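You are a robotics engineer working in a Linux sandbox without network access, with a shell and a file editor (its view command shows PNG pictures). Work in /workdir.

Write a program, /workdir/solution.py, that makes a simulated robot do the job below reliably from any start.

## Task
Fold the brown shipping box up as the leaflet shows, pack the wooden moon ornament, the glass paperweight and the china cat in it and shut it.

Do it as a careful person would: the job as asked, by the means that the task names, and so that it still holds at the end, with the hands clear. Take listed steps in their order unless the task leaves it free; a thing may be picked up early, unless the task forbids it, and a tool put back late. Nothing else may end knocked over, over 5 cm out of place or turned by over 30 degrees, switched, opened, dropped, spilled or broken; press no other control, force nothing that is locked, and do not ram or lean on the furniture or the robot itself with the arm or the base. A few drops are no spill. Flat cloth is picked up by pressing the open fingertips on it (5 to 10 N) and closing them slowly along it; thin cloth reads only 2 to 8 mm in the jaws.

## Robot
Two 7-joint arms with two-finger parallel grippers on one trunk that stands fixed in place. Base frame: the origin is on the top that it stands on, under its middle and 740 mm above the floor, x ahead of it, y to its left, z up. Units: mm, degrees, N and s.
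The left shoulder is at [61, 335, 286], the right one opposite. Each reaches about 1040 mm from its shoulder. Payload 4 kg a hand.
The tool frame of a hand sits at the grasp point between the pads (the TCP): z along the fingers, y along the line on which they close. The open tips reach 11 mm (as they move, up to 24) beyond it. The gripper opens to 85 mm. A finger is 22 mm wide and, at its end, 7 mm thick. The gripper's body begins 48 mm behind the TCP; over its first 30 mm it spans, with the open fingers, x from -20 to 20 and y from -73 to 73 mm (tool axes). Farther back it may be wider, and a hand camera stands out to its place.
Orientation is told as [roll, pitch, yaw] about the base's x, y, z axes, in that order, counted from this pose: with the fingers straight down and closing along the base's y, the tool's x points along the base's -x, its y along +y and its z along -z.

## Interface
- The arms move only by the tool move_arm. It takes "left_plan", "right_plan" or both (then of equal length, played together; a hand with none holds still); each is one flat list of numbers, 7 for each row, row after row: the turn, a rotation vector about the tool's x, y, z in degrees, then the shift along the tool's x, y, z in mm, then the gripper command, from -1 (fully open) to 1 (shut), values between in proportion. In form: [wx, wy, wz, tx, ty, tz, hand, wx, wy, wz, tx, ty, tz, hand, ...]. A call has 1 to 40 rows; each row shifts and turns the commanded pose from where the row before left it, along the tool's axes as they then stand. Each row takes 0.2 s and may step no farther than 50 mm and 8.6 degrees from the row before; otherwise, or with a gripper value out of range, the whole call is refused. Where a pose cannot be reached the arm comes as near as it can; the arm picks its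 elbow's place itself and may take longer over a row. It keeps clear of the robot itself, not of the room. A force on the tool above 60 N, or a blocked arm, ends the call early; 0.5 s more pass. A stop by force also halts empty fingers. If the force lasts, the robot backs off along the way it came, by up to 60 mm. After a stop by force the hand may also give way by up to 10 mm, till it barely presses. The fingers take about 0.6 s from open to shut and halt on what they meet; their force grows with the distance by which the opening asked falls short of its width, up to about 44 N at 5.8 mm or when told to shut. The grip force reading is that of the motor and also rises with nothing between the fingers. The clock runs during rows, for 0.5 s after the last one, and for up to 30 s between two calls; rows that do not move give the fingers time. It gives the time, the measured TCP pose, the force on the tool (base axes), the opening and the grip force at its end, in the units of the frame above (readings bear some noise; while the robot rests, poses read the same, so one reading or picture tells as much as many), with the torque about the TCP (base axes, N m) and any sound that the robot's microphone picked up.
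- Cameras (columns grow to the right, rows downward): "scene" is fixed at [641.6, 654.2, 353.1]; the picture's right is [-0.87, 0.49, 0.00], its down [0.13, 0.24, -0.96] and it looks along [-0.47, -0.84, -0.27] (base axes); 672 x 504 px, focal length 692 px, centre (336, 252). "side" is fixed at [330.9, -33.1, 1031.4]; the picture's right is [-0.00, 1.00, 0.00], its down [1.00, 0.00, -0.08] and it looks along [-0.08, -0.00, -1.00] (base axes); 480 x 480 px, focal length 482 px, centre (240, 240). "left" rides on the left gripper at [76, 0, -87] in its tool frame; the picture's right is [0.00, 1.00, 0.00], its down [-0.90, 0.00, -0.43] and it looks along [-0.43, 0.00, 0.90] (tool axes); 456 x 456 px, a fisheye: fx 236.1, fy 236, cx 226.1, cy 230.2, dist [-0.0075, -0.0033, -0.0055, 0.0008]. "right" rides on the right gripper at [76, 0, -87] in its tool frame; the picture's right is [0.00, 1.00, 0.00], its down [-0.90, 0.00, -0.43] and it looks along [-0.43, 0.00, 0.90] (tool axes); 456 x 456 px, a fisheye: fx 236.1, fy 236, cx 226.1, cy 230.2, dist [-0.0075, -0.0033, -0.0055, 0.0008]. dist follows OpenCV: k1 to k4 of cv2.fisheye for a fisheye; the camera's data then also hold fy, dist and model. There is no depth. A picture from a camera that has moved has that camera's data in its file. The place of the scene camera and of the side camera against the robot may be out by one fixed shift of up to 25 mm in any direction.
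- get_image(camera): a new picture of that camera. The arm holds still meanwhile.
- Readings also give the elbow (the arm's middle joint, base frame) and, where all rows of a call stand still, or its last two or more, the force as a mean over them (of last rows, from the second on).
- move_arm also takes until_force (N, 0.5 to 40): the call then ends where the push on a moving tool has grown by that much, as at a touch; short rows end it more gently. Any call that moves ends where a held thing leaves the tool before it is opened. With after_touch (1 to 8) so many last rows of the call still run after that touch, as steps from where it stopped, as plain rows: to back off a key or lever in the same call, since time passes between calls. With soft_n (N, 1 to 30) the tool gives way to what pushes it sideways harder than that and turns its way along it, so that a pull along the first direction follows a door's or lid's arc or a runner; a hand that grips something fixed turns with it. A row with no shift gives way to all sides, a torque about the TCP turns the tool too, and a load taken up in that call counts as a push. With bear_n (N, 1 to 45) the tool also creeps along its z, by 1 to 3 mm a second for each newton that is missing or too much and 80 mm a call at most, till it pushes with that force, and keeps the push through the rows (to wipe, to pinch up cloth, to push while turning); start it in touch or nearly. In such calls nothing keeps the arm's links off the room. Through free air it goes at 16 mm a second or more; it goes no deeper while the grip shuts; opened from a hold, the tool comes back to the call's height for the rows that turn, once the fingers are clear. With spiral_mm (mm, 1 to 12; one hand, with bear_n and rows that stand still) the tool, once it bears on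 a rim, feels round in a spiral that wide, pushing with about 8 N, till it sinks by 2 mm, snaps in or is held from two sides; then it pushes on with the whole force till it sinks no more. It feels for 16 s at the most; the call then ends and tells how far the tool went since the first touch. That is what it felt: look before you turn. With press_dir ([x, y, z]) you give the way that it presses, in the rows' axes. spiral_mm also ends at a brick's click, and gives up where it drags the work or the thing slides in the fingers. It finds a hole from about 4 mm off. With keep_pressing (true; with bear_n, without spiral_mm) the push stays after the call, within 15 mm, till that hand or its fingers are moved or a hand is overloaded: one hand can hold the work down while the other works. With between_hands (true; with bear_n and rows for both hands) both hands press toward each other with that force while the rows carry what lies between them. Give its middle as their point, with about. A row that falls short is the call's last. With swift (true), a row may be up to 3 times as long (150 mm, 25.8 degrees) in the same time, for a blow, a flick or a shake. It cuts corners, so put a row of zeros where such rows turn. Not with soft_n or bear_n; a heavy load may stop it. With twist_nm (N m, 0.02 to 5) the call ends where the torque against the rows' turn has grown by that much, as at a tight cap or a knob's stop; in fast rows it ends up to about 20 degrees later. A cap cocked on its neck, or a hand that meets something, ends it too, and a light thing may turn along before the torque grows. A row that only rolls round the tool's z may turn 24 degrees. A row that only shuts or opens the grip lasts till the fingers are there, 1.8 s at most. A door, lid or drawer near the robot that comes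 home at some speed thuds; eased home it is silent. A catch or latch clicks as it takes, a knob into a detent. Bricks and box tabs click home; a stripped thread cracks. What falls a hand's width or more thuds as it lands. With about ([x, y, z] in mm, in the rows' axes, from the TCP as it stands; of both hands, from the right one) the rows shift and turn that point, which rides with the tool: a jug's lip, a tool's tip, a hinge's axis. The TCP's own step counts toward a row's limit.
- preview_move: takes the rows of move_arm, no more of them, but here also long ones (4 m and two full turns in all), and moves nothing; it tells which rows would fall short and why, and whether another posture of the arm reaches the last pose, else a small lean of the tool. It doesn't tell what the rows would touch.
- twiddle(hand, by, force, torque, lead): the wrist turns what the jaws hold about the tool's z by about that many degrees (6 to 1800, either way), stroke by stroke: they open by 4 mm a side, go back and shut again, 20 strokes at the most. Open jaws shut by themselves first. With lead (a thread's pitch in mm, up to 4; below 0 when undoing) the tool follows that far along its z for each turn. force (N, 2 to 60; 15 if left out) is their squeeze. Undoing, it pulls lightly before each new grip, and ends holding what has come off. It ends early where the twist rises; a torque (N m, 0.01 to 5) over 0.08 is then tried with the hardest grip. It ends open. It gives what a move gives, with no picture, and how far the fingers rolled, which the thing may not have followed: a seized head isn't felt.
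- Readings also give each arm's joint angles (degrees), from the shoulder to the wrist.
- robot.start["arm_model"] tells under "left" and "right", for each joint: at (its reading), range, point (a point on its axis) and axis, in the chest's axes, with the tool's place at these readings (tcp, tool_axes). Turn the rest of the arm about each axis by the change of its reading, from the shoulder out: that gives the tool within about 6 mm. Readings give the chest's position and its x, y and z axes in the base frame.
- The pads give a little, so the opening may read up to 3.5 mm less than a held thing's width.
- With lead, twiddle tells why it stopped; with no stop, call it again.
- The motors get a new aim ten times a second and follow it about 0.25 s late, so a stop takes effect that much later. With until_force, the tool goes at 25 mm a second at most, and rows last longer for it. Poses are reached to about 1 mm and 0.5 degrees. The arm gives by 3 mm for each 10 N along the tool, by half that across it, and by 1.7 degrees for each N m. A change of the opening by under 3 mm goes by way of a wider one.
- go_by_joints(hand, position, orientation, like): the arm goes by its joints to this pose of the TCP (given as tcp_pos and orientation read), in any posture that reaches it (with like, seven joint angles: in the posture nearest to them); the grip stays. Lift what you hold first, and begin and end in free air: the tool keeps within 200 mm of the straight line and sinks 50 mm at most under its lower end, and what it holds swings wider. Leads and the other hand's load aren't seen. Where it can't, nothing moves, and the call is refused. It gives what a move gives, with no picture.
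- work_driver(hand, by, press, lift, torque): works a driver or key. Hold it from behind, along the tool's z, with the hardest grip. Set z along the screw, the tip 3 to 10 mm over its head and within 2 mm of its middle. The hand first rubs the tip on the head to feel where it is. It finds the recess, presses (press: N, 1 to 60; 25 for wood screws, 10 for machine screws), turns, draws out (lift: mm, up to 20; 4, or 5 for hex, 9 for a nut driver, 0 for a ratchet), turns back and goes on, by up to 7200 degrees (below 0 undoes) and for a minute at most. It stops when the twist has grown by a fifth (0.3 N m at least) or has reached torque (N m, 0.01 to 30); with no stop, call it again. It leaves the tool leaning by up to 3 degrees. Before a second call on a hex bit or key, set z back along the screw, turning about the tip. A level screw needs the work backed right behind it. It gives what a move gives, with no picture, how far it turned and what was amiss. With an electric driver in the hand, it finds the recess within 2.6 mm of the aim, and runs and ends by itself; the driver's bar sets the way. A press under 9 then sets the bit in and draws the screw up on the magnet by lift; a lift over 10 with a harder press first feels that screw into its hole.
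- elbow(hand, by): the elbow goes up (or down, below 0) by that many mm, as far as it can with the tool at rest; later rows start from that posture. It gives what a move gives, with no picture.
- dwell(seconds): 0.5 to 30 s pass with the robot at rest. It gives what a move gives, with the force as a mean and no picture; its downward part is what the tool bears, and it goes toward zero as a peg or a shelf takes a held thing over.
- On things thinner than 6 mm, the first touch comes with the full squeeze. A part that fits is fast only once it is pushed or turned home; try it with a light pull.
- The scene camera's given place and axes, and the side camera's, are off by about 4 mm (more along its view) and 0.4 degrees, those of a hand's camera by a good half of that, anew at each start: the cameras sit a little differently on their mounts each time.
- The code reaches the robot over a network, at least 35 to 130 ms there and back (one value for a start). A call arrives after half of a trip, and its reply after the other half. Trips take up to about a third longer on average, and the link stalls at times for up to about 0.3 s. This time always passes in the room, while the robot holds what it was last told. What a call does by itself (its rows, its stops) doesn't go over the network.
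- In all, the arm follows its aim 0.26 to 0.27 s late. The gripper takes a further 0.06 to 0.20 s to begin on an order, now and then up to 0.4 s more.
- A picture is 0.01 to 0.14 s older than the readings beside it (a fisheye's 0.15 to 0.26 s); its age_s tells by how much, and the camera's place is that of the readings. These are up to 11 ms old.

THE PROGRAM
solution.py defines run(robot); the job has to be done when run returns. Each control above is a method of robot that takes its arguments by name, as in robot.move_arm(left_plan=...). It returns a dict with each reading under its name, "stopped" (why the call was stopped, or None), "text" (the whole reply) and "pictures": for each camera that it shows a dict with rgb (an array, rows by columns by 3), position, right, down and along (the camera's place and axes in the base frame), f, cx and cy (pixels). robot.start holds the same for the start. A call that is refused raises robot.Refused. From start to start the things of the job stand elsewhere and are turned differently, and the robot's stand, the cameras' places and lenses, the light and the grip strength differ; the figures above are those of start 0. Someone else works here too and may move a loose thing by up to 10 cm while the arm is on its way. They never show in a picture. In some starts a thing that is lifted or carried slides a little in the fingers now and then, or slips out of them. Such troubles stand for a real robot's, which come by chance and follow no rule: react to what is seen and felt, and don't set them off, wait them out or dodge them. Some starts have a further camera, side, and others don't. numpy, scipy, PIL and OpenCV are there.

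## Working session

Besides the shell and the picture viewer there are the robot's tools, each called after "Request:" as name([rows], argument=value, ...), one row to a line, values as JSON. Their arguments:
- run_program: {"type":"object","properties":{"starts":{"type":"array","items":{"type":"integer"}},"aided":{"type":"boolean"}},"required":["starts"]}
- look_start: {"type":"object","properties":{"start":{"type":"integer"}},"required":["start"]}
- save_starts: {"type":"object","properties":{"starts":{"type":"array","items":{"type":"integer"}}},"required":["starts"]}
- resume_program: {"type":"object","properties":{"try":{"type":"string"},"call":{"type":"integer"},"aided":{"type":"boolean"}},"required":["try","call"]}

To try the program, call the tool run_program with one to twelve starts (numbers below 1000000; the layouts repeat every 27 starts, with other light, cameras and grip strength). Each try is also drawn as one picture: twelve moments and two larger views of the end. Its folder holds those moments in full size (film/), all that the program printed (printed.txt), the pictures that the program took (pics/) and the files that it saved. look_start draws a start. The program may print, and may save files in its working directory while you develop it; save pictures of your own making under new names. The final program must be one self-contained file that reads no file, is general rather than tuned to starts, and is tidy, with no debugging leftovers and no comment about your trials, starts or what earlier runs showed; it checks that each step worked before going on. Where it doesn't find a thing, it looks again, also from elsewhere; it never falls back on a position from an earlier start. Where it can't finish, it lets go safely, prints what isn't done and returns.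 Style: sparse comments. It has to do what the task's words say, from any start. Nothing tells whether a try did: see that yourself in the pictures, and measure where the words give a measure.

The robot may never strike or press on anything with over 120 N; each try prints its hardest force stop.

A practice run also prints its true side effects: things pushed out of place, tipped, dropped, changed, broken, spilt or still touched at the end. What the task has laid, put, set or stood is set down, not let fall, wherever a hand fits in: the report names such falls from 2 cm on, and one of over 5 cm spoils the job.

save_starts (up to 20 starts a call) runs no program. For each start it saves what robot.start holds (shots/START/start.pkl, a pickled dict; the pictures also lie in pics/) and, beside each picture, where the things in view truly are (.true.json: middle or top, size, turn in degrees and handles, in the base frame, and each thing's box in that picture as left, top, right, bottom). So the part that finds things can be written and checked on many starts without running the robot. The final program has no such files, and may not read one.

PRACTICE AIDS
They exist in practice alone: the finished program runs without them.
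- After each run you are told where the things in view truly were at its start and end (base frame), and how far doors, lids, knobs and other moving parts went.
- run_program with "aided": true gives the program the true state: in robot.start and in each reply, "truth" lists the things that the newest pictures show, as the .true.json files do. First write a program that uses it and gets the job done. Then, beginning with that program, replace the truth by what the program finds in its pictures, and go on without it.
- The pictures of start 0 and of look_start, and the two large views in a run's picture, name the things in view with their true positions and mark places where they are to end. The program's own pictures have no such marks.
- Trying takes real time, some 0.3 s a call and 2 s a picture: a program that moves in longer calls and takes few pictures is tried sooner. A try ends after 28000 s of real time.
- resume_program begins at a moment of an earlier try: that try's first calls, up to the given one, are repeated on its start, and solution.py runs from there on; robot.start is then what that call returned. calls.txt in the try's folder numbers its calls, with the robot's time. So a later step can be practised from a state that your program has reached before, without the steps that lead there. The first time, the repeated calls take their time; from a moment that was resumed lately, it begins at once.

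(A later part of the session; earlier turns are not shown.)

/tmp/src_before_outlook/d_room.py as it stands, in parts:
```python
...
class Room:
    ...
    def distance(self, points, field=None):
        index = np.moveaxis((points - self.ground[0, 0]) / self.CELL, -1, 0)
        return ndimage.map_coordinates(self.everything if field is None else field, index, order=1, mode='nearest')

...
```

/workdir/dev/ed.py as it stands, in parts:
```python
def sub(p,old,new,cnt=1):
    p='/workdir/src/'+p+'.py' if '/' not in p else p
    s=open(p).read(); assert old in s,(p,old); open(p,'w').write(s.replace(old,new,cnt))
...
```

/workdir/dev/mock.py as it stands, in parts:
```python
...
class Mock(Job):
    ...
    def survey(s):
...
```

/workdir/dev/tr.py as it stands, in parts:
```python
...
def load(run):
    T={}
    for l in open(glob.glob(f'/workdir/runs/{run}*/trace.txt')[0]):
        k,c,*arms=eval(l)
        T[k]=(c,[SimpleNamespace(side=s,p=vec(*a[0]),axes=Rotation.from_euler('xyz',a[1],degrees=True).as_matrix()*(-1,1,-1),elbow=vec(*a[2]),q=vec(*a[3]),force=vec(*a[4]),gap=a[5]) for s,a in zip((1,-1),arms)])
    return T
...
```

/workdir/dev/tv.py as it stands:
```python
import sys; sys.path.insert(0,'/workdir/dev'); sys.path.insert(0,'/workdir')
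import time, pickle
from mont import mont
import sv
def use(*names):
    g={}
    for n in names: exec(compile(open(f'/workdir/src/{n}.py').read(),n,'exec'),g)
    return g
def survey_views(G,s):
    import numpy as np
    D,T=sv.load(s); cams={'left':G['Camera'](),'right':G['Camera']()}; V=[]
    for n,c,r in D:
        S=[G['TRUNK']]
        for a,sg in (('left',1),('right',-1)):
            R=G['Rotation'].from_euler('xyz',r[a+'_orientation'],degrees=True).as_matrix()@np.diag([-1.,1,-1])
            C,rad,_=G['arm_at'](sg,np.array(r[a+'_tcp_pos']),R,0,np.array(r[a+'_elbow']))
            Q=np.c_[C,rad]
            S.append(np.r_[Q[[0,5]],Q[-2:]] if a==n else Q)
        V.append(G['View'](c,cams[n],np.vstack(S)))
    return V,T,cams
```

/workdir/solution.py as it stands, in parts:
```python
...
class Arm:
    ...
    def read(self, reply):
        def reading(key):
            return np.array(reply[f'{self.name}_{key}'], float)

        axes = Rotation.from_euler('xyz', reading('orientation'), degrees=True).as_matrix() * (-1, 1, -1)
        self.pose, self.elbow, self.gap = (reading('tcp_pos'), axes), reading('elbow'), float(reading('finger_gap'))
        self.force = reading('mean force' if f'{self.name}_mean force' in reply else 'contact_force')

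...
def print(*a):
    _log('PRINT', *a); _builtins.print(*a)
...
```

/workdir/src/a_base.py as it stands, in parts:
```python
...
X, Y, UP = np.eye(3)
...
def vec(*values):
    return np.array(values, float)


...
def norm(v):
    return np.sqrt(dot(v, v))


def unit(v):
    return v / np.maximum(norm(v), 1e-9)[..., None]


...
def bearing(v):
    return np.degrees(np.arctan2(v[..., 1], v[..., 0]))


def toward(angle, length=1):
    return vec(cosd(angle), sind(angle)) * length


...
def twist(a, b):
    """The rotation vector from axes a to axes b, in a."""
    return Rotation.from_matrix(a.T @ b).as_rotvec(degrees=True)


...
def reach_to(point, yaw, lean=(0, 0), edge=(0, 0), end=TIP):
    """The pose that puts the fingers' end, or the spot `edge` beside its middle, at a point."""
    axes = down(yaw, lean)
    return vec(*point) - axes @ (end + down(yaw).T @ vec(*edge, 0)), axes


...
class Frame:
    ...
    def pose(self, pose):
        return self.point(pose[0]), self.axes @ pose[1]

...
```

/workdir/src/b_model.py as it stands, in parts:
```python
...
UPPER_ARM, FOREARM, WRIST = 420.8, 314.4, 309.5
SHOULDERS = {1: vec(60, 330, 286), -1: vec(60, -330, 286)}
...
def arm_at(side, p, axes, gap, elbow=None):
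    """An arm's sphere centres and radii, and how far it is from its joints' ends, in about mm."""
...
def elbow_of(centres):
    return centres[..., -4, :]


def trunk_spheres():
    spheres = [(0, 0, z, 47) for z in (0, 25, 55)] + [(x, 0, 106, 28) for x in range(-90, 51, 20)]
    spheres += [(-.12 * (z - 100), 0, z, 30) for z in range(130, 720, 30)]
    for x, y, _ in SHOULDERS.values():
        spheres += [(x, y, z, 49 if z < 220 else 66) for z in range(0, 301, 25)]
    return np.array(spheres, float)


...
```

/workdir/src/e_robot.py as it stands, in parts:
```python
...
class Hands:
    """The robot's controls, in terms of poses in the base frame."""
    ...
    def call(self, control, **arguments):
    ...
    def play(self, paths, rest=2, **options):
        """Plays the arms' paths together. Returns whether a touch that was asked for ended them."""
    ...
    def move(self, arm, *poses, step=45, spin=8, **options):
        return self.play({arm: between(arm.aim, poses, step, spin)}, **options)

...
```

```bash
cd /workdir/dev && cat > e.py <<'EOF'
from ed import *
sub('b_model', "def trunk_spheres():", '''def upright_posture(side, pose):
    """The joint angles for a pose with the elbow at its highest."""
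    def angle(a, b, about):
        return np.degrees(np.arctan2(np.cross(a, b) @ about, a @ b))

    along, elbow = pose[1][:, 2], elbow_of(arm_at(side, *pose, 0)[0])
    wrist = pose[0] - WRIST * along
    upper, fore, heading = unit(elbow - SHOULDERS[side]), unit(wrist - elbow), bearing(wrist - SHOULDERS[side])
    across = vec(*toward(heading + 90), 0)
    hinge = unit(np.cross(fore, along) * np.sign(np.cross(fore, along) @ across))
    return vec(-side * heading, angle(UP, upper, across), 0, angle(upper, fore, across),
               side * angle(across, hinge, fore), angle(fore, along, hinge), side * angle(hinge, -pose[1][:, 1], along))


def trunk_spheres():''')
EOF
python3 e.py; cd ..; cp solution.py /tmp/sol_070.py; cat src/a_base.py src/b_model.py src/c_sight.py src/e_robot.py > solution.py; cat >> solution.py <<'EOF'

def run(robot):
    h = Hands(robot); np.set_printoptions(precision=0, suppress=True, linewidth=200)
    def show(tag, r, a):
        print(tag, r['time_s'], 'q', np.array(r[a.name + '_joint angles']), 'off', a.elbow - elbow_of(arm_at(a.side, *a.pose, 0)[0]), 'lag', np.round(a.lag, 1).tolist(), round(norm(twist(a.pose[1], a.aim[1])), 1), a.gap)
    for side in (1, -1):
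        a = h.arms[side]; a.opening = 30
        for k, (x, y, z, yaw, lean) in enumerate(((370, 200, 330, 0, (0, 0)), (400, 100, 130, 100, (0, 0)), (300, 0, 110, -120, (10, -20)), (330, 170, 330, -100, (0, 0)), (300, 250, 110, -60, (30, 0)), (370, 300, 330, -45, (0, 0)))):
            h.move(a, reach_to((x, y * side, z), yaw * side, (lean[0], lean[1] * side)))
            show('move', h.call('dwell', seconds=.5), a)
            like = upright_posture(side, a.aim)
            o = Rotation.from_matrix(a.aim[1] * (-1, 1, -1)).as_euler('xyz', degrees=True)
            try:
                r = h.call('go_by_joints', hand=a.name, position=a.aim[0].tolist(), orientation=o.tolist(), like=like.tolist())
                show('  joints', r, a); print('   like', like, r['stopped'], r['text'][:150].replace('\n', ' ') if k == 0 else '')
                h.play({a: [a.aim]}); show('  still', h.call('dwell', seconds=.5), a)
            except Trouble as t:
                print('  refused', t)
EOF
```

```text
(no output)
```

Request:
run_program(starts=[54], aided=true)

```text
start 54: the program crashed; ended at 3 s after 1 calls; force stops 0; side effects: none; picture: runs/071_start54/film.png
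truly, at the start (base frame, mm): brown shipping box middle [255.0, -298.0, 2.0], turned 2.0 degrees; wooden moon ornament middle [191.0, 262.0, 14.0], turned -39.0 degrees; brown shipping box inside top [255.0, -297.0, 3.0], turned 2.0 degrees; glass paperweight middle [228.0, 86.0, 16.0], turned -36.0 degrees; china cat middle [321.0, 112.0, 14.0], turned 91.0 degrees; brown shipping box right back ear middle [374.0, -196.0, 2.0], turned to 0.0 degrees (shut 90.0, open 0.0); brown shipping box right side middle [377.0, -295.0, 2.0], turned to 0.0 degrees (shut 90.0, open 0.0); brown shipping box right lid wing middle [361.0, -99.0, 2.0], turned to 0.0 degrees (shut 90.0, open 0.0); brown shipping box right front ear middle [380.0, -397.0, 2.0], turned to -0.0 degrees (shut 90.0, open 0.0); brown shipping box back wall middle [252.0, -199.0, 2.0], turned to -0.0 degrees (shut 90.0, open 0.0); brown shipping box lid flap middle [247.0, -16.0, 2.0], turned to 0.0 degrees (shut 90.0, open 0.0); brown shipping box lid middle [250.0, -105.0, 2.0], turned to 0.0 degrees (shut 90.0, open 0.0); brown shipping box front wall middle [258.0, -398.0, 2.0], turned to -0.0 degrees (shut 90.0, open 0.0); model tree middle [235.0, 370.0, 22.0], turned 90.0 degrees; brown shipping box wall top middle [259.0, -424.0, 2.0], turned to -0.0 degrees (shut 90.0, open 0.0); small dome middle [315.0, 445.0, 26.0], turned 90.0 degrees
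truly, at the end (base frame, mm): brown shipping box middle [255.0, -298.0, 2.0], turned 2.0 degrees; wooden moon ornament middle [191.0, 262.0, 14.0], turned -39.0 degrees; brown shipping box inside top [255.0, -297.0, 3.0], turned 2.0 degrees; glass paperweight middle [228.0, 86.0, 16.0], turned -36.0 degrees; china cat middle [321.0, 112.0, 14.0], turned 91.0 degrees; brown shipping box right back ear middle [374.0, -196.0, 2.0], turned to 0.0 degrees (shut 90.0, open 0.0); brown shipping box right side middle [377.0, -295.0, 2.0], turned to 0.0 degrees (shut 90.0, open 0.0); brown shipping box right lid wing middle [361.0, -99.0, 2.0], turned to 0.0 degrees (shut 90.0, open 0.0); brown shipping box right front ear middle [380.0, -397.0, 2.0], turned to -0.0 degrees (shut 90.0, open 0.0); brown shipping box back wall middle [252.0, -199.0, 2.0], turned to -0.0 degrees (shut 90.0, open 0.0); model tree middle [235.0, 370.0, 22.0], turned 90.0 degrees; brown shipping box lid middle [250.0, -105.0, 2.0], turned to 0.0 degrees (shut 90.0, open 0.0); brown shipping box lid flap middle [247.0, -16.0, 2.0], turned to 0.0 degrees (shut 90.0, open 0.0); brown shipping box front wall middle [258.0, -398.0, 2.0], turned to -0.0 degrees (shut 90.0, open 0.0); small dome middle [315.0, 445.0, 26.0], turned 90.0 degrees; brown shipping box wall top middle [259.0, -424.0, 2.0], turned to -0.0 degrees (shut 90.0, open 0.0)
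truly, parts that move: brown shipping box right back ear turns from 90 (shut) to 0 (open) degrees: 0 at the start, 0 to 0 on the way, 0 at the end; brown shipping box right side turns from 90 (shut) to 0 (open) degrees: 0 at the start, 0 to 0 on the way, 0 at the end; brown shipping box right lid wing turns from 90 (shut) to 0 (open) degrees: 0 at the start, 0 to 0 on the way, 0 at the end; brown shipping box right front ear turns from 90 (shut) to 0 (open) degrees: -0 at the start, -0 to -0 on the way, -0 at the end; brown shipping box back wall turns from 90 (shut) to 0 (open) degrees: -0 at the start, -0 to -0 on the way, -0 at the end; brown shipping box lid flap turns from 90 (shut) to 0 (open) degrees: 0 at the start, 0 to 0 on the way, 0 at the end; brown shipping box lid turns from 90 (shut) to 0 (open) degrees: 0 at the start, 0 to 0 on the way, 0 at the end; brown shipping box front wall turns from 90 (shut) to 0 (open) degrees: -0 at the start, -0 to -0 on the way, -0 at the end
Traceback (most recent call last):
  File "solution.py", line 667, in run
    h.move(a, reach_to((x, y * side, z), yaw * side, (lean[0], lean[1] * side)))
    ~~~~~~^^^^^^^^^^^^^^^^^^^^^^^^^^^^^^^^^^^^^^^^^^^^^^^^^^^^^^^^^^^^^^^^^^^^^^
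  File "solution.py", line 610, in move
    return self.play({arm: between(arm.aim, poses, step, spin)}, **options)
           ~~~~~~~~~^^^^^^^^^^^^^^^^^^^^^^^^^^^^^^^^^^^^^^^^^^^^^^^^^^^^^^^
  File "solution.py", line 605, in play
    raise Trouble('a pose was out of reach')
<run_path>.Trouble: a pose was out of reach
```

```bash
cd /workdir; python3 - <<'EOF'
s=open('solution.py').read()
s=s.replace("h.move(a, reach_to((x, y * side, z), yaw * side, (lean[0], lean[1] * side)))","h.move(a, reach_to((x, y * side, max(z,200)), -40 * side - 50 * side * (k == 0)), reach_to((x, y * side, z), yaw * side, (lean[0], lean[1] * side)))")
s=s.replace("(370, 200, 330, 0, (0, 0)), (400, 100, 130, 100, (0, 0)), (300, 0, 110, -120, (10, -20))","(370, 200, 330, 0, (0, 0)), (400, 100, 130, 90, (0, 0)), (300, 60, 130, -120, (10, 20))").replace("(300, 250, 110, -60, (30, 0))","(330, 250, 130, -60, (30, 0))")
s=s.replace("    for side in (1, -1):\n        a = h.arms[side]; a.opening = 30","    h.move(h.arms[-1], reach_to((400, -330, 330), 150))\n    for side in (1, -1):\n        a = h.arms[side]; a.opening = 30")
open('solution.py','w').write(s)
EOF
```

```text
(no output)
```

Request:
run_program(starts=[54], aided=true)

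```text
start 54: the program ran to its end; ended at 120 s after 61 calls; force stops 0; side effects: none; picture: runs/072_start54/film.png
truly, at the start (base frame, mm): brown shipping box middle [255.0, -298.0, 2.0], turned 2.0 degrees; wooden moon ornament middle [191.0, 262.0, 14.0], turned -39.0 degrees; brown shipping box inside top [255.0, -297.0, 3.0], turned 2.0 degrees; glass paperweight middle [228.0, 86.0, 16.0], turned -36.0 degrees; china cat middle [321.0, 112.0, 14.0], turned 91.0 degrees; brown shipping box right back ear middle [374.0, -196.0, 2.0], turned to 0.0 degrees (shut 90.0, open 0.0); brown shipping box right side middle [377.0, -295.0, 2.0], turned to 0.0 degrees (shut 90.0, open 0.0); brown shipping box right lid wing middle [361.0, -99.0, 2.0], turned to 0.0 degrees (shut 90.0, open 0.0); brown shipping box right front ear middle [380.0, -397.0, 2.0], turned to -0.0 degrees (shut 90.0, open 0.0); brown shipping box back wall middle [252.0, -199.0, 2.0], turned to -0.0 degrees (shut 90.0, open 0.0); brown shipping box lid flap middle [247.0, -16.0, 2.0], turned to 0.0 degrees (shut 90.0, open 0.0); brown shipping box lid middle [250.0, -105.0, 2.0], turned to 0.0 degrees (shut 90.0, open 0.0); brown shipping box front wall middle [258.0, -398.0, 2.0], turned to -0.0 degrees (shut 90.0, open 0.0); model tree middle [235.0, 370.0, 22.0], turned 90.0 degrees; brown shipping box wall top middle [259.0, -424.0, 2.0], turned to -0.0 degrees (shut 90.0, open 0.0); small dome middle [315.0, 445.0, 26.0], turned 90.0 degrees
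truly, at the end (base frame, mm): brown shipping box middle [255.0, -298.0, 2.0], turned 2.0 degrees; wooden moon ornament middle [191.0, 262.0, 14.0], turned -39.0 degrees; brown shipping box inside top [255.0, -297.0, 3.0], turned 2.0 degrees; glass paperweight middle [228.0, 86.0, 16.0], turned -36.0 degrees; china cat middle [321.0, 112.0, 14.0], turned 91.0 degrees; brown shipping box right side middle [377.0, -295.0, 2.0], turned to 0.0 degrees (shut 90.0, open 0.0); model tree middle [235.0, 370.0, 22.0], turned 90.0 degrees; brown shipping box right front ear middle [380.0, -397.0, 2.0], turned to -0.0 degrees (shut 90.0, open 0.0); brown shipping box right back ear middle [374.0, -196.0, 2.0], turned to 0.0 degrees (shut 90.0, open 0.0); small dome middle [315.0, 445.0, 26.0], turned 90.0 degrees; brown shipping box front wall middle [258.0, -398.0, 2.0], turned to -0.0 degrees (shut 90.0, open 0.0); wide tower middle [155.0, 370.0, 47.0], turned 90.0 degrees; brown shipping box back wall middle [252.0, -199.0, 2.0], turned to -0.0 degrees (shut 90.0, open 0.0); large dome middle [235.0, 445.0, 30.0], turned 90.0 degrees; brown shipping box wall top middle [259.0, -424.0, 2.0], turned to -0.0 degrees (shut 90.0, open 0.0); brown shipping box inner wall middle [260.0, -449.0, 2.0], turned to 0.0 degrees (shut 90.0, open 0.0)
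truly, parts that move: brown shipping box right back ear turns from 90 (shut) to 0 (open) degrees: 0 at the start, 0 to 0 on the way, 0 at the end; brown shipping box right side turns from 90 (shut) to 0 (open) degrees: 0 at the start, 0 to 0 on the way, 0 at the end; brown shipping box right lid wing turns from 90 (shut) to 0 (open) degrees: 0 at the start, 0 to 0 on the way, 0 at the end; brown shipping box right front ear turns from 90 (shut) to 0 (open) degrees: -0 at the start, -0 to -0 on the way, -0 at the end; brown shipping box back wall turns from 90 (shut) to 0 (open) degrees: -0 at the start, -0 to -0 on the way, -0 at the end; brown shipping box lid flap turns from 90 (shut) to 0 (open) degrees: 0 at the start, 0 to 0 on the way, 0 at the end; brown shipping box lid turns from 90 (shut) to 0 (open) degrees: 0 at the start, 0 to 0 on the way, 0 at the end; brown shipping box front wall turns from 90 (shut) to 0 (open) degrees: -0 at the start, -0 to -0 on the way, -0 at the end
, 1.0, 0.6] 0.2 30.0
  joints 58.6 q [ 8. -0.  3. 98.  0. 82. 39.] off [ 4.  8. -0.] lag [-0.5, -0.1, -0.3] 0.2 30.0
   like [ 6.  0.  0. 98. -0. 82. 39.] None 
  still 61.0 q [ 8. -0.  3. 98.  0. 82. 39.] off [5. 8. 1.] lag [-0.4, 0.0, -0.2] 0.2 30.0
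move 67.1 q [-19.   6. -46.  93.   4.  82. -27.] off [ 13. -27.  -0.] lag [-0.3, -0.7, 0.1] 0.2 30.5
  joints 70.0 q [ 14.   4.  -9.  94.   0.  82. -23.] off [ 3. -6. -1.] lag [0.0, 0.8, 0.3] 0.1 30.5
   like [ 23.   3.   0.  94.   0.  82. -23.] None time_s: 70.0 left_tcp_pos: [369.6, 300.0, 353.6] left_orientation: [-0.1, 0.1, 135.2] left_contact_force: [0.1, 0.6, 0.4] left_ft_torque: [0.05, 0.02,
  still 72.4 q [ 14.   4.  -9.  94.   0.  82. -23.] off [ 3. -6. -1.] lag [0.1, 0.5, 0.3] 0.1 30.5
move 78.9 q [  43.   24.   12.  107.   -7.   49. -117.] off [-14.  19.  -1.] lag [-0.6, -0.6, 0.3] 0.2 30.5
  joints 80.2 q [  35.   24.    1.  107.   -1.   49. -123.] off [ 3. -2.  0.] lag [0.0, 0.4, 0.5] 0.2 30.5
   like [  34.   24.    0.  107.    0.   49. -124.] None 
  still 82.5 q [  35.   24.    1.  107.   -1.   49. -123.] off [ 2. -2.  0.] lag [-0.2, 0.3, 0.3] 0.2 30.5
move 90.3 q [-14.  32. -58. 121.   7.  36.  76.] off [  84. -123.  -34.] lag [-0.4, -0.4, -0.1] 0.1 30.5
  joints 93.5 q [ 26.  19.  -2. 122. -32.  43. 117.] off [  4. -11.   0.] lag [0.2, -0.2, -0.4] 0.3 30.5
   like [ 28.  19.   0. 122. -34.  43. 118.] None 
  still 95.9 q [ 26.  19.  -2. 122. -32.  43. 117.] off [  3. -11.   0.] lag [0.1, -0.4, -0.5] 0.2 30.5
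move 101.8 q [35.  0.  4. 98. -0. 82. 70.] off [ 0. -5. -1.] lag [0.3, -0.1, 0.6] 0.2 30.5
  joints 103.0 q [35.  0.  4. 98. -0. 82. 70.] off [ 0. -5. -1.] lag [0.4, 0.0, 0.4] 0.2 30.5
   like [31.  0.  0. 98.  0. 82. 69.] None 
  still 105.3 q [35.  0.  4. 98. -0. 82. 70.] off [ 0. -4. -1.] lag [0.2, -0.1, -0.3] 0.2 30.5
move 110.0 q [ 13.  32.   4. 103.  -7.  75.  55.] off [ 1.  5. -2.] lag [0.5, -0.7, 1.3] 0.1 30.5
  joints 111.2 q [ 10.  32.  -1. 103.  -5.  74.  52.] off [ 3. -8.  1.] lag [0.1, 0.1, 0.1] 0.1 30.5
   like [ 10.  32.   0. 103.  -5.  74.  52.] None 
  still 113.5 q [ 10.  32.  -1. 103.  -5.  74.  52.] off [ 3. -8.  1.] lag [0.1, 0.1, 0.2] 0.1 30.5
move 116.8 q [ 9. -0.  3. 98. -0. 82. 40.] off [-0. -5.  1.] lag [-0.2, 1.1, 0.9] 0.2 30.5
  joints 117.8 q [ 8. -0.  4. 98. -0. 82. 40.] off [-0. -5.  1.] lag [-0.2, -0.3, -0.2] 0.2 30.5
   like [ 6.  0.  0. 98.  0. 82. 39.] None 
  still 120.1 q [ 8. -0.  4. 98. -0. 82. 40.] off [-1. -5.  1.] lag [-0.1, -0.3, -0.1] 0.2 30.5
```

```bash
cd /workdir; cat runs/072*/printed.txt | cut -c1-200
```

```text
move 8.8 q [  3.   4. -22.  94.   2.  82. -24.] off [ 5. 14. -1.] lag [0.7, -0.4, -1.1] 0.1 30.0
  joints 10.6 q [ 22.   3.  -1.  94.   0.  82. -22.] off [ 1.  6. -0.] lag [-0.3, 0.0, 0.1] 0.1 30.0
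   like [ 23.   3.   0.  94.  -0.  82. -23.] None time_s: 10.6 left_tcp_pos: [369.7, 200.0, 353.9] left_orientation: [0.0, -0.1, 179.9] left_contact_force: [-0.5, -0.2, 1.2] left_ft_torque: [-0.02, 0.
  still 12.9 q [ 22.   3.  -1.  94.   0.  82. -22.] off [ 1.  6. -0.] lag [-0.1, 0.1, 0.1] 0.1 30.0
move 19.4 q [  48.   24.   19.  108.  -10.   50. -114.] off [-21. -31.   2.] lag [-0.8, 0.2, 0.2] 0.2 30.0
  joints 21.1 q [  35.   24.    2.  106.   -1.   50. -123.] off [ 0.  2. -1.] lag [0.0, -0.2, 0.5] 0.3 30.0
   like [  34.   24.    0.  107.   -0.   49. -124.] None 
  still 23.4 q [  35.   24.    2.  106.   -1.   50. -123.] off [ 0.  2. -1.] lag [-0.2, -0.3, 0.4] 0.4 30.0
move 31.1 q [-14.  31. -58. 121.   7.  36.  76.] off [ 85. 124. -34.] lag [-0.2, 0.0, -0.5] 0.3 30.0
  joints 34.4 q [ 26.  19.  -2. 122. -33.  43. 117.] off [4. 9. 0.] lag [-0.3, -0.1, -0.4] 0.2 30.0
   like [ 28.  19.   0. 122. -34.  43. 118.] None 
  still 36.7 q [ 26.  19.  -2. 122. -33.  43. 117.] off [4. 9. 0.] lag [-0.3, 0.0, -0.5] 0.2 30.0
move 42.7 q [35.  0.  4. 98. -0. 82. 70.] off [1. 6. 2.] lag [-0.1, 0.3, -0.1] 0.1 30.0
  joints 43.8 q [35.  0.  4. 98. -0. 82. 70.] off [1. 6. 2.] lag [-0.1, 0.3, -0.1] 0.1 30.0
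   like [31.  0.  0. 98.  0. 82. 69.] None 
  still 46.2 q [35.  0.  4. 98. -0. 82. 70.] off [1. 6. 2.] lag [-0.1, 0.4, -0.1] 0.1 30.0
move 50.9 q [ 13.  32.   5. 104.  -7.  74.  55.] off [-0. -7. -2.] lag [-1.0, 0.8, -0.9] 0.2 30.0
  joints 52.0 q [ 10.  32.  -1. 103.  -5.  74.  52.] off [1. 4. 2.] lag [0.0, 0.1, 0.2] 0.2 30.0
   like [ 10.  32.   0. 103.  -5.  74.  52.] None 
  still 54.3 q [ 10.  32.  -1. 103.  -5.  74.  52.] off [1. 4. 2.] lag [-0.2, 0.2, 0.2] 0.2 30.0
move 57.6 q [ 8. -0.  3. 98.  0. 82. 40.] off [-2.  6.  1.] lag [-0.2, 1.0, 0.6] 0.2 30.0
  joints 58.6 q [ 8. -0.  3. 98.  0. 82. 39.] off [ 4.  8. -0.] lag [-0.5, -0.1, -0.3] 0.2 30.0
   like [ 6.  0.  0. 98. -0. 82. 39.] None 
  still 61.0 q [ 8. -0.  3. 98.  0. 82. 39.] off [5. 8. 1.] lag [-0.4, 0.0, -0.2] 0.2 30.0
move 67.1 q [-19.   6. -46.  93.   4.  82. -27.] off [ 13. -27.  -0.] lag [-0.3, -0.7, 0.1] 0.2 30.5
  joints 70.0 q [ 14.   4.  -9.  94.   0.  82. -23.] off [ 3. -6. -1.] lag [0.0, 0.8, 0.3] 0.1 30.5
   like [ 23.   3.   0.  94.   0.  82. -23.] None time_s: 70.0 left_tcp_pos: [369.6, 300.0, 353.6] left_orientation: [-0.1, 0.1, 135.2] left_contact_force: [0.1, 0.6, 0.4] left_ft_torque: [0.05, 0.02,
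  still 72.4 q [ 14.   4.  -9.  94.   0.  82. -23.] off [ 3. -6. -1.] lag [0.1, 0.5, 0.3] 0.1 30.5
move 78.9 q [  43.   24.   12.  107.   -7.   49. -117.] off [-14.  19.  -1.] lag [-0.6, -0.6, 0.3] 0.2 30.5
  joints 80.2 q [  35.   24.    1.  107.   -1.   49. -123.] off [ 3. -2.  0.] lag [0.0, 0.4, 0.5] 0.2 30.5
   like [  34.   24.    0.  107.    0.   49. -124.] None 
  still 82.5 q [  35.   24.    1.  107.   -1.   49. -123.] off [ 2. -2.  0.] lag [-0.2, 0.3, 0.3] 0.2 30.5
move 90.3 q [-14.  32. -58. 121.   7.  36.  76.] off [  84. -123.  -34.] lag [-0.4, -0.4, -0.1] 0.1 30.5
  joints 93.5 q [ 26.  19.  -2. 122. -32.  43. 117.] off [  4. -11.   0.] lag [0.2, -0.2, -0.4] 0.3 30.5
   like [ 28.  19.   0. 122. -34.  43. 118.] None 
  still 95.9 q [ 26.  19.  -2. 122. -32.  43. 117.] off [  3. -11.   0.] lag [0.1, -0.4, -0.5] 0.2 30.5
move 101.8 q [35.  0.  4. 98. -0. 82. 70.] off [ 0. -5. -1.] lag [0.3, -0.1, 0.6] 0.2 30.5
  joints 103.0 q [35.  0.  4. 98. -0. 82. 70.] off [ 0. -5. -1.] lag [0.4, 0.0, 0.4] 0.2 30.5
   like [31.  0.  0. 98.  0. 82. 69.] None 
  still 105.3 q [35.  0.  4. 98. -0. 82. 70.] off [ 0. -4. -1.] lag [0.2, -0.1, -0.3] 0.2 30.5
move 110.0 q [ 13.  32.   4. 103.  -7.  75.  55.] off [ 1.  5. -2.] lag [0.5, -0.7, 1.3] 0.1 30.5
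  joints 111.2 q [ 10.  32.  -1. 103.  -5.  74.  52.] off [ 3. -8.  1.] lag [0.1, 0.1, 0.1] 0.1 30.5
   like [ 10.  32.   0. 103.  -5.  74.  52.] None 
  still 113.5 q [ 10.  32.  -1. 103.  -5.  74.  52.] off [ 3. -8.  1.] lag [0.1, 0.1, 0.2] 0.1 30.5
move 116.8 q [ 9. -0.  3. 98. -0. 82. 40.] off [-0. -5.  1.] lag [-0.2, 1.1, 0.9] 0.2 30.5
  joints 117.8 q [ 8. -0.  4. 98. -0. 82. 40.] off [-0. -5.  1.] lag [-0.2, -0.3, -0.2] 0.2 30.5
   like [ 6.  0.  0. 98.  0. 82. 39.] None 
  still 120.1 q [ 8. -0.  4. 98. -0. 82. 40.] off [-1. -5.  1.] lag [-0.1, -0.3, -0.1] 0.2 30.5
```

```bash
cd /workdir/dev; cat > e2.py <<'EOF'
from mock import *
import tr
for st,calls in ((73,(554,555,558,559,560)),(59,(330,336,345))):
    j=Mock(st); j.survey(); T=tr.load(f'070_start{st}')
    for k in calls:
        while k not in T: k-=1
        x=T[k][1][0]; C,r,_=arm_at(1,x.p,x.axes,0,x.elbow); print(st,k,x.elbow,(j.room.distance(C)-r)[-7:], 'heading',round(bearing(x.elbow-SHOULDERS[1])))
    # nearest approach over the whole run
    m=[(float((j.room.distance((C:=arm_at(1,a[0].p,a[0].axes,0,a[0].elbow))[0])-C[1])[-4]),k) for k,(c,a) in T.items()]; print([(round(v),k) for v,k in sorted(m)[:16]])
EOF
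python3 e2.py
```

```text
73 554 [276. 363. 646.] [61. 37. 11. -7.  9. 33. -3.] heading 9
73 555 [280. 338. 644.] [105.  75.  43.  18.  29.  47.  -4.] heading 2
73 558 [286. 373. 638.] [ 52.  29.   3. -17.   2.  28.  -3.] heading 11
73 559 [281. 358. 643.] [57. 36. 14. -2. 13. 36. -3.] heading 7
73 560 [282. 358. 642.] [57. 36. 14. -2. 13. 36. -3.] heading 7
[(-17, 556), (-17, 557), (-17, 558), (-7, 554), (-3, 550), (-2, 559), (-2, 560), (15, 326), (15, 327), (15, 328), (15, 322), (17, 479), (17, 469), (17, 480), (17, 481), (17, 484)]
59 330 [242. 361. 664.] [97. 64. 31.  5. 18. 42. -4.] heading 10
59 336 [283. 364. 640.] [106.  72.  34.   2.  19.  43.  -4.] heading 9
59 343 [307. 347. 625.] [84. 77. 46. 19. 35. 54. -3.] heading 4
[(-6, 342), (2, 336), (5, 330), (10, 361), (10, 362), (10, 363), (17, 360), (19, 347), (19, 348), (19, 349), (19, 343), (20, 357), (21, 544), (21, 546), (21, 548), (21, 549)]
```

```bash
cd /workdir; wc -l src/*.py; cat src/a_base.py src/b_model.py
```

```text
   144 src/a_base.py
   174 src/b_model.py
   216 src/c_sight.py
   156 src/d_room.py
   124 src/e_robot.py
   332 src/f_plan.py
   749 src/g_steps.py
   363 src/h_job.py
  2258 total
"""Folds a mailer box up from its flat blank, packs three ornaments in it and shuts it.

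Units: mm, degrees, N, s. A pose is (TCP position, tool axes). The box's own frame has its
origin under the middle of its floor, with the lid toward +y.
"""
import re
from contextlib import suppress
from functools import cached_property
from itertools import product
from types import SimpleNamespace

import cv2
import numpy as np
from scipy import ndimage
from scipy.sparse.csgraph import connected_components, dijkstra
from scipy.spatial import cKDTree
from scipy.spatial.transform import Rotation

X, Y, UP = np.eye(3)
TIP = 23.8 * UP
OPEN_TIP = 10.5 * UP
WIDE = 85


class Trouble(Exception):
    """A step can't go on."""


# Geometry

def vec(*values):
    return np.array(values, float)


def dot(a, b):
    return np.einsum('...i,...i', a, b)


def norm(v):
    return np.sqrt(dot(v, v))


def unit(v):
    return v / np.maximum(norm(v), 1e-9)[..., None]


def sind(angle):
    return np.sin(np.radians(angle))


def cosd(angle):
    return np.cos(np.radians(angle))


def wrap(angle):
    return (angle + 180) % 360 - 180


def bearing(v):
    return np.degrees(np.arctan2(v[..., 1], v[..., 0]))


def toward(angle, length=1):
    return vec(cosd(angle), sind(angle)) * length


def rotation(vectors):
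    return Rotation.from_rotvec(np.radians(vectors).reshape(-1, 3)).as_matrix().reshape(*vectors.shape, 3)


def turn(axis, angle):
    return rotation(np.multiply.outer(angle, axis))


def twist(a, b):
    """The rotation vector from axes a to axes b, in a."""
    return Rotation.from_matrix(a.T @ b).as_rotvec(degrees=True)


def down(yaw, lean=(0, 0)):
    """Tool axes with the fingers down, the camera toward yaw and the wrist leaning toward lean."""
    return rotation(np.asarray(lean, float) @ [Y, -X]) @ turn(UP, yaw) * (1, -1, -1)


def yaw_and_lean(axes):
    back = -axes[:, 2]
    lean = unit(back[:2]) * np.degrees(np.arctan2(norm(back[:2]), back[2]))
    return bearing(rotation(lean @ [-Y, X]) @ axes[:, 0]), lean


def reach_to(point, yaw, lean=(0, 0), edge=(0, 0), end=TIP):
    """The pose that puts the fingers' end, or the spot `edge` beside its middle, at a point."""
    axes = down(yaw, lean)
    return vec(*point) - axes @ (end + down(yaw).T @ vec(*edge, 0)), axes


def tip_of(pose):
    return pose[0] + pose[1] @ TIP


def shifted(pose, by):
    return pose[0] + by, pose[1]


def raised_to(pose, height):
    return shifted(pose, UP * max(0, height - tip_of(pose)[2]))


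def stacked(poses):
    return np.array([p for p, _ in poses]), np.array([axes for _, axes in poses])


def between(start, poses, step=45, spin=8):
    """Poses at short steps along straight lines of the fingertips."""
    path = []
    for pose in poses:
        a, b, change = tip_of(start), tip_of(pose), twist(start[1], pose[1])
        count = int(max(norm(b - a) / step, norm(change) / spin) + .999) or 1
        for k in np.arange(1, count + 1) / count:
            axes = start[1] @ rotation(change * k)
            path.append((a + (b - a) * k - axes @ TIP, axes))
        start = pose
    return path


class Frame:
    """An upright frame on the table."""

    def __init__(self, x, y, yaw):
        self.place, self.origin, self.yaw, self.axes = vec(x, y, yaw), vec(x, y, 0), yaw, turn(UP, yaw)

    def point(self, p):
        return self.origin + np.asarray(p, float) @ self.axes.T

    def local(self, p):
        return (p - self.origin) @ self.axes

    def pose(self, pose):
        return self.point(pose[0]), self.axes @ pose[1]

    def inner(self, x, y, yaw):
        return Frame(*self.point([x, y, 0])[:2], self.yaw + yaw)


# The box

def both_sides(half):
    return half + [(-x, y) for x, y in reversed(half)]


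def cut_pattern():
    """Each panel's parent, a point of its crease, its outward direction and its flat outline."""
    panels = {
        'floor': (None, (0, 0), (0, 1), both_sides([(99, -76.5), (99, 76.5)])),
        'front': ('floor', (0, -76.5), (0, -1), both_sides([(100.5, -121.5), (100.5, -76.5)])),
        'rim': ('front', (0, -121.5), (0, -1), both_sides([(98, -128.2), (98, -121.5)])),
        'inner': ('rim', (0, -128.2), (0, -1), both_sides([(38, -171), (40, -174), (68, -174), (71, -171), (94, -171), (96, -128.2)])),
        'back': ('floor', (0, 76.5), (0, 1), both_sides([(100.5, 76.5), (100.5, 121.5)])),
        'lid': ('back', (0, 121.5), (0, 1), both_sides([(95.5, 121.5), (95.5, 264.6)])),
        'flap': ('lid', (0, 264.6), (0, 1), both_sides([(91, 264.6), (78.2, 302.7)])),
    }
    for s, tag in ((1, '+'), (-1, '-')):
        for name, parent, crease, outward, outline in (
                ('side', 'floor', (99, 0), (1, 0), [(99, -74.5), (144.5, -74.5), (144.5, 74.5), (99, 74.5)]),
                ('front ear', 'side' + tag, (0, -73.5), (0, -1),
                 [(102, -73.5), (102, -131.3), (132, -131.3), (142.7, -112), (142.7, -73.5)]),
                ('back ear', 'side' + tag, (0, 73.2), (0, 1),
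                 [(102, 73.2), (142.6, 73.2), (142.6, 108), (132, 126.5), (102, 126.5)]),
                ('wing', 'lid', (94.6, 0), (1, 0),
                 [(94.6, 127), (108.5, 136), (122.5, 151.5), (131.7, 170), (131.7, 245.3), (94.6, 259.5)])):
            panels[name + tag] = (parent, (s * crease[0], crease[1]), (s * outward[0], outward[1]),
                                  [(s * x, y) for x, y in outline])
    return panels


def along_outline(outline, spacing):
    """Evenly spread points of an outline at half the card's thickness, and the directions there."""
    points, tangents = [], []
    corners = [vec(x, y, 1.5) for x, y in outline]
    for a, b in zip(corners, corners[1:] + corners[:1]):
        count = max(1, round(norm(b - a) / spacing))
        points += [a + (b - a) * (k + .5) / count for k in range(count)]
        tangents += [unit(b - a)] * count
    return np.array(points), np.array(tangents)


def closed_outline(outline, spacing):
    corners = [vec(x, y, 1.5) for x, y in outline]
    return np.vstack([np.linspace(a, b, int(norm(b - a) / spacing) + 1, endpoint=False)
                      for a, b in zip(corners, corners[1:] + corners[:1])])


PANELS = cut_pattern()
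EDGES = {name: along_outline(panel[3], 7) for name, panel in PANELS.items()}
OUTLINES = {name: closed_outline(panel[3], 16) for name, panel in PANELS.items()}


class Box(Frame):
    """The box's place and the angles of its creases (0 is flat)."""

    def __init__(self, x, y, yaw, angles=None):
        super().__init__(x, y, yaw)
        self.angles = dict.fromkeys(PANELS, 0.) | (angles or {})

    def folded(self, angles):
        return Box(*self.place, self.angles | angles)

    def moved(self, place):
        return Box(*place, self.angles)

    def panels(self):
        """For each panel, the turn and shift that take it from the flat blank to where it is."""
        placed = {None: (self.axes, self.origin)}
        for name, (parent, crease, outward, _) in PANELS.items():
            axes, origin = placed[parent]
            fold, pivot = turn(np.cross(vec(*outward, 0), UP), self.angles[name]), vec(*crease, 1.5)
            placed[name] = axes @ fold, origin + axes @ (pivot - fold @ pivot)
        del placed[None]
        return placed

    def outlines(self):
        return {name: OUTLINES[name] @ axes.T + origin for name, (axes, origin) in self.panels().items()}

    def patches(self):
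        """For each panel, points on its edges and its face."""
        return [np.vstack([outline, (2 * outline[::2] + outline.mean(0)) / 3, (outline[::4] + 2 * outline.mean(0)) / 3])
                for outline in self.outlines().values()]

    def cloud(self):
        return np.vstack(self.patches())

    def raised(self):
        points = self.cloud()
        return points[points[:, 2] > 8]


# The robot, as spheres

UPPER_ARM, FOREARM, WRIST = 420.8, 314.4, 309.5
SHOULDERS = {1: vec(60, 330, 286), -1: vec(60, -330, 286)}
ARM_RADII = vec(48, 48, 50, 54, 52, 52, 52)


def hand_spheres(gap):
    """Rows of x, y, z and radius in the tool frame, up to the wrist."""
    k = gap / WIDE
    finger = [(0, gap / 2 + 3 * k, 14 - 13 * k, 11), (0, 3 + 47 * k, -4 - 14 * k, 13),
              (0, 14 + 36 * k, -30 - 10 * k, 21), (0, 36 + 14 * k, -63, 23), (55, 25, -160, 26)]
    middle = [(0, 0, -74, 30), (0, 0, -110, 43), (0, 0, -150, 46), (80, 0, -90, 26),
              (0, 0, -200, 48), (0, 0, -255, 50), (0, 0, -WRIST, 54)]
    return np.array(finger + [(x, -y, z, r) for x, y, z, r in finger] + middle)


def hand_at(p, axes, gap):
    spheres = hand_spheres(gap)
    return np.swapaxes(p[..., None] + np.tensordot(axes, spheres[:, :3], (-1, -1)), -1, -2), spheres[:, 3]


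def arm_at(side, p, axes, gap, elbow=None):
    """An arm's sphere centres and radii, and how far it is from its joints' ends, in about mm."""
    shoulder, along = SHOULDERS[side], axes[..., 2]
    wrist = p - WRIST * along
    span, out = norm(wrist - shoulder), unit(wrist - shoulder)
    across = unit(np.cross(UP, out))
    if elbow is None:
        c = np.clip((UPPER_ARM ** 2 + span ** 2 - FOREARM ** 2) / (2 * UPPER_ARM * span), -1, 1)[..., None]
        elbow = shoulder + UPPER_ARM * (c * out + np.sqrt(1 - c * c) * np.cross(out, across))
    forearm = unit(wrist - elbow)
    bend_axis = np.cross(forearm, along)
    bend_axis = unit(bend_axis * np.sign(dot(bend_axis, across) + 1e-9)[..., None])
    roll = np.degrees(np.arccos(np.clip(-dot(bend_axis, axes[..., 1]), -1, 1)))
    bend = np.degrees(np.arccos(np.clip(dot(forearm, along), -1, 1)))
    slack = np.min([span - 244, 715 - span, 158 - roll, 2 * (115 - bend), 8 + bend * .7], axis=0)
    links = [wrist + (elbow - wrist) * k for k in (.25, .5, .75, 1)]
    links += [elbow + (shoulder - elbow) * k for k in (.22, .45, .7)]
    centres, radii = hand_at(p, axes, gap)
    return np.concatenate([centres, np.stack(links, -2)], -2), np.r_[radii, ARM_RADII], slack


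def elbow_of(centres):
    return centres[..., -4, :]


def upright_posture(side, pose):
    """The joint angles for a pose with the elbow at its highest."""
    def angle(a, b, about):
        return np.degrees(np.arctan2(np.cross(a, b) @ about, a @ b))

    along, elbow = pose[1][:, 2], elbow_of(arm_at(side, *pose, 0)[0])
    wrist = pose[0] - WRIST * along
    upper, fore, heading = unit(elbow - SHOULDERS[side]), unit(wrist - elbow), bearing(wrist - SHOULDERS[side])
    across = vec(*toward(heading + 90), 0)
    hinge = unit(np.cross(fore, along) * np.sign(np.cross(fore, along) @ across))
    return vec(-side * heading, angle(UP, upper, across), 0, angle(upper, fore, across),
               side * angle(across, hinge, fore), angle(fore, along, hinge), side * angle(hinge, -pose[1][:, 1], along))


def trunk_spheres():
    spheres = [(0, 0, z, 47) for z in (0, 25, 55)] + [(x, 0, 106, 28) for x in range(-90, 51, 20)]
    spheres += [(-.12 * (z - 100), 0, z, 30) for z in range(130, 720, 30)]
    for x, y, _ in SHOULDERS.values():
        spheres += [(x, y, z, 49 if z < 220 else 66) for z in range(0, 301, 25)]
    return np.array(spheres, float)


TRUNK = trunk_spheres()


def apart(a, a_radii, b, b_radii):
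    """The least gap between two sets of spheres."""
    a, b = np.float32(a), np.float32(b)
    squares = a @ np.swapaxes(-2 * b, -1, -2) + (dot(a, a) + 1)[..., :, None] + dot(b, b)[..., None, :]
    return (np.sqrt(squares) - np.float32(a_radii[:, None] + b_radii)).min((-1, -2))


def arms_apart(a, a_radii, b, b_radii):
    """The gap between two arms, less the berth that the robot gives their links."""
    return apart(a, a_radii + 9 * (a_radii > 47), b, b_radii + 9 * (b_radii > 47))
```

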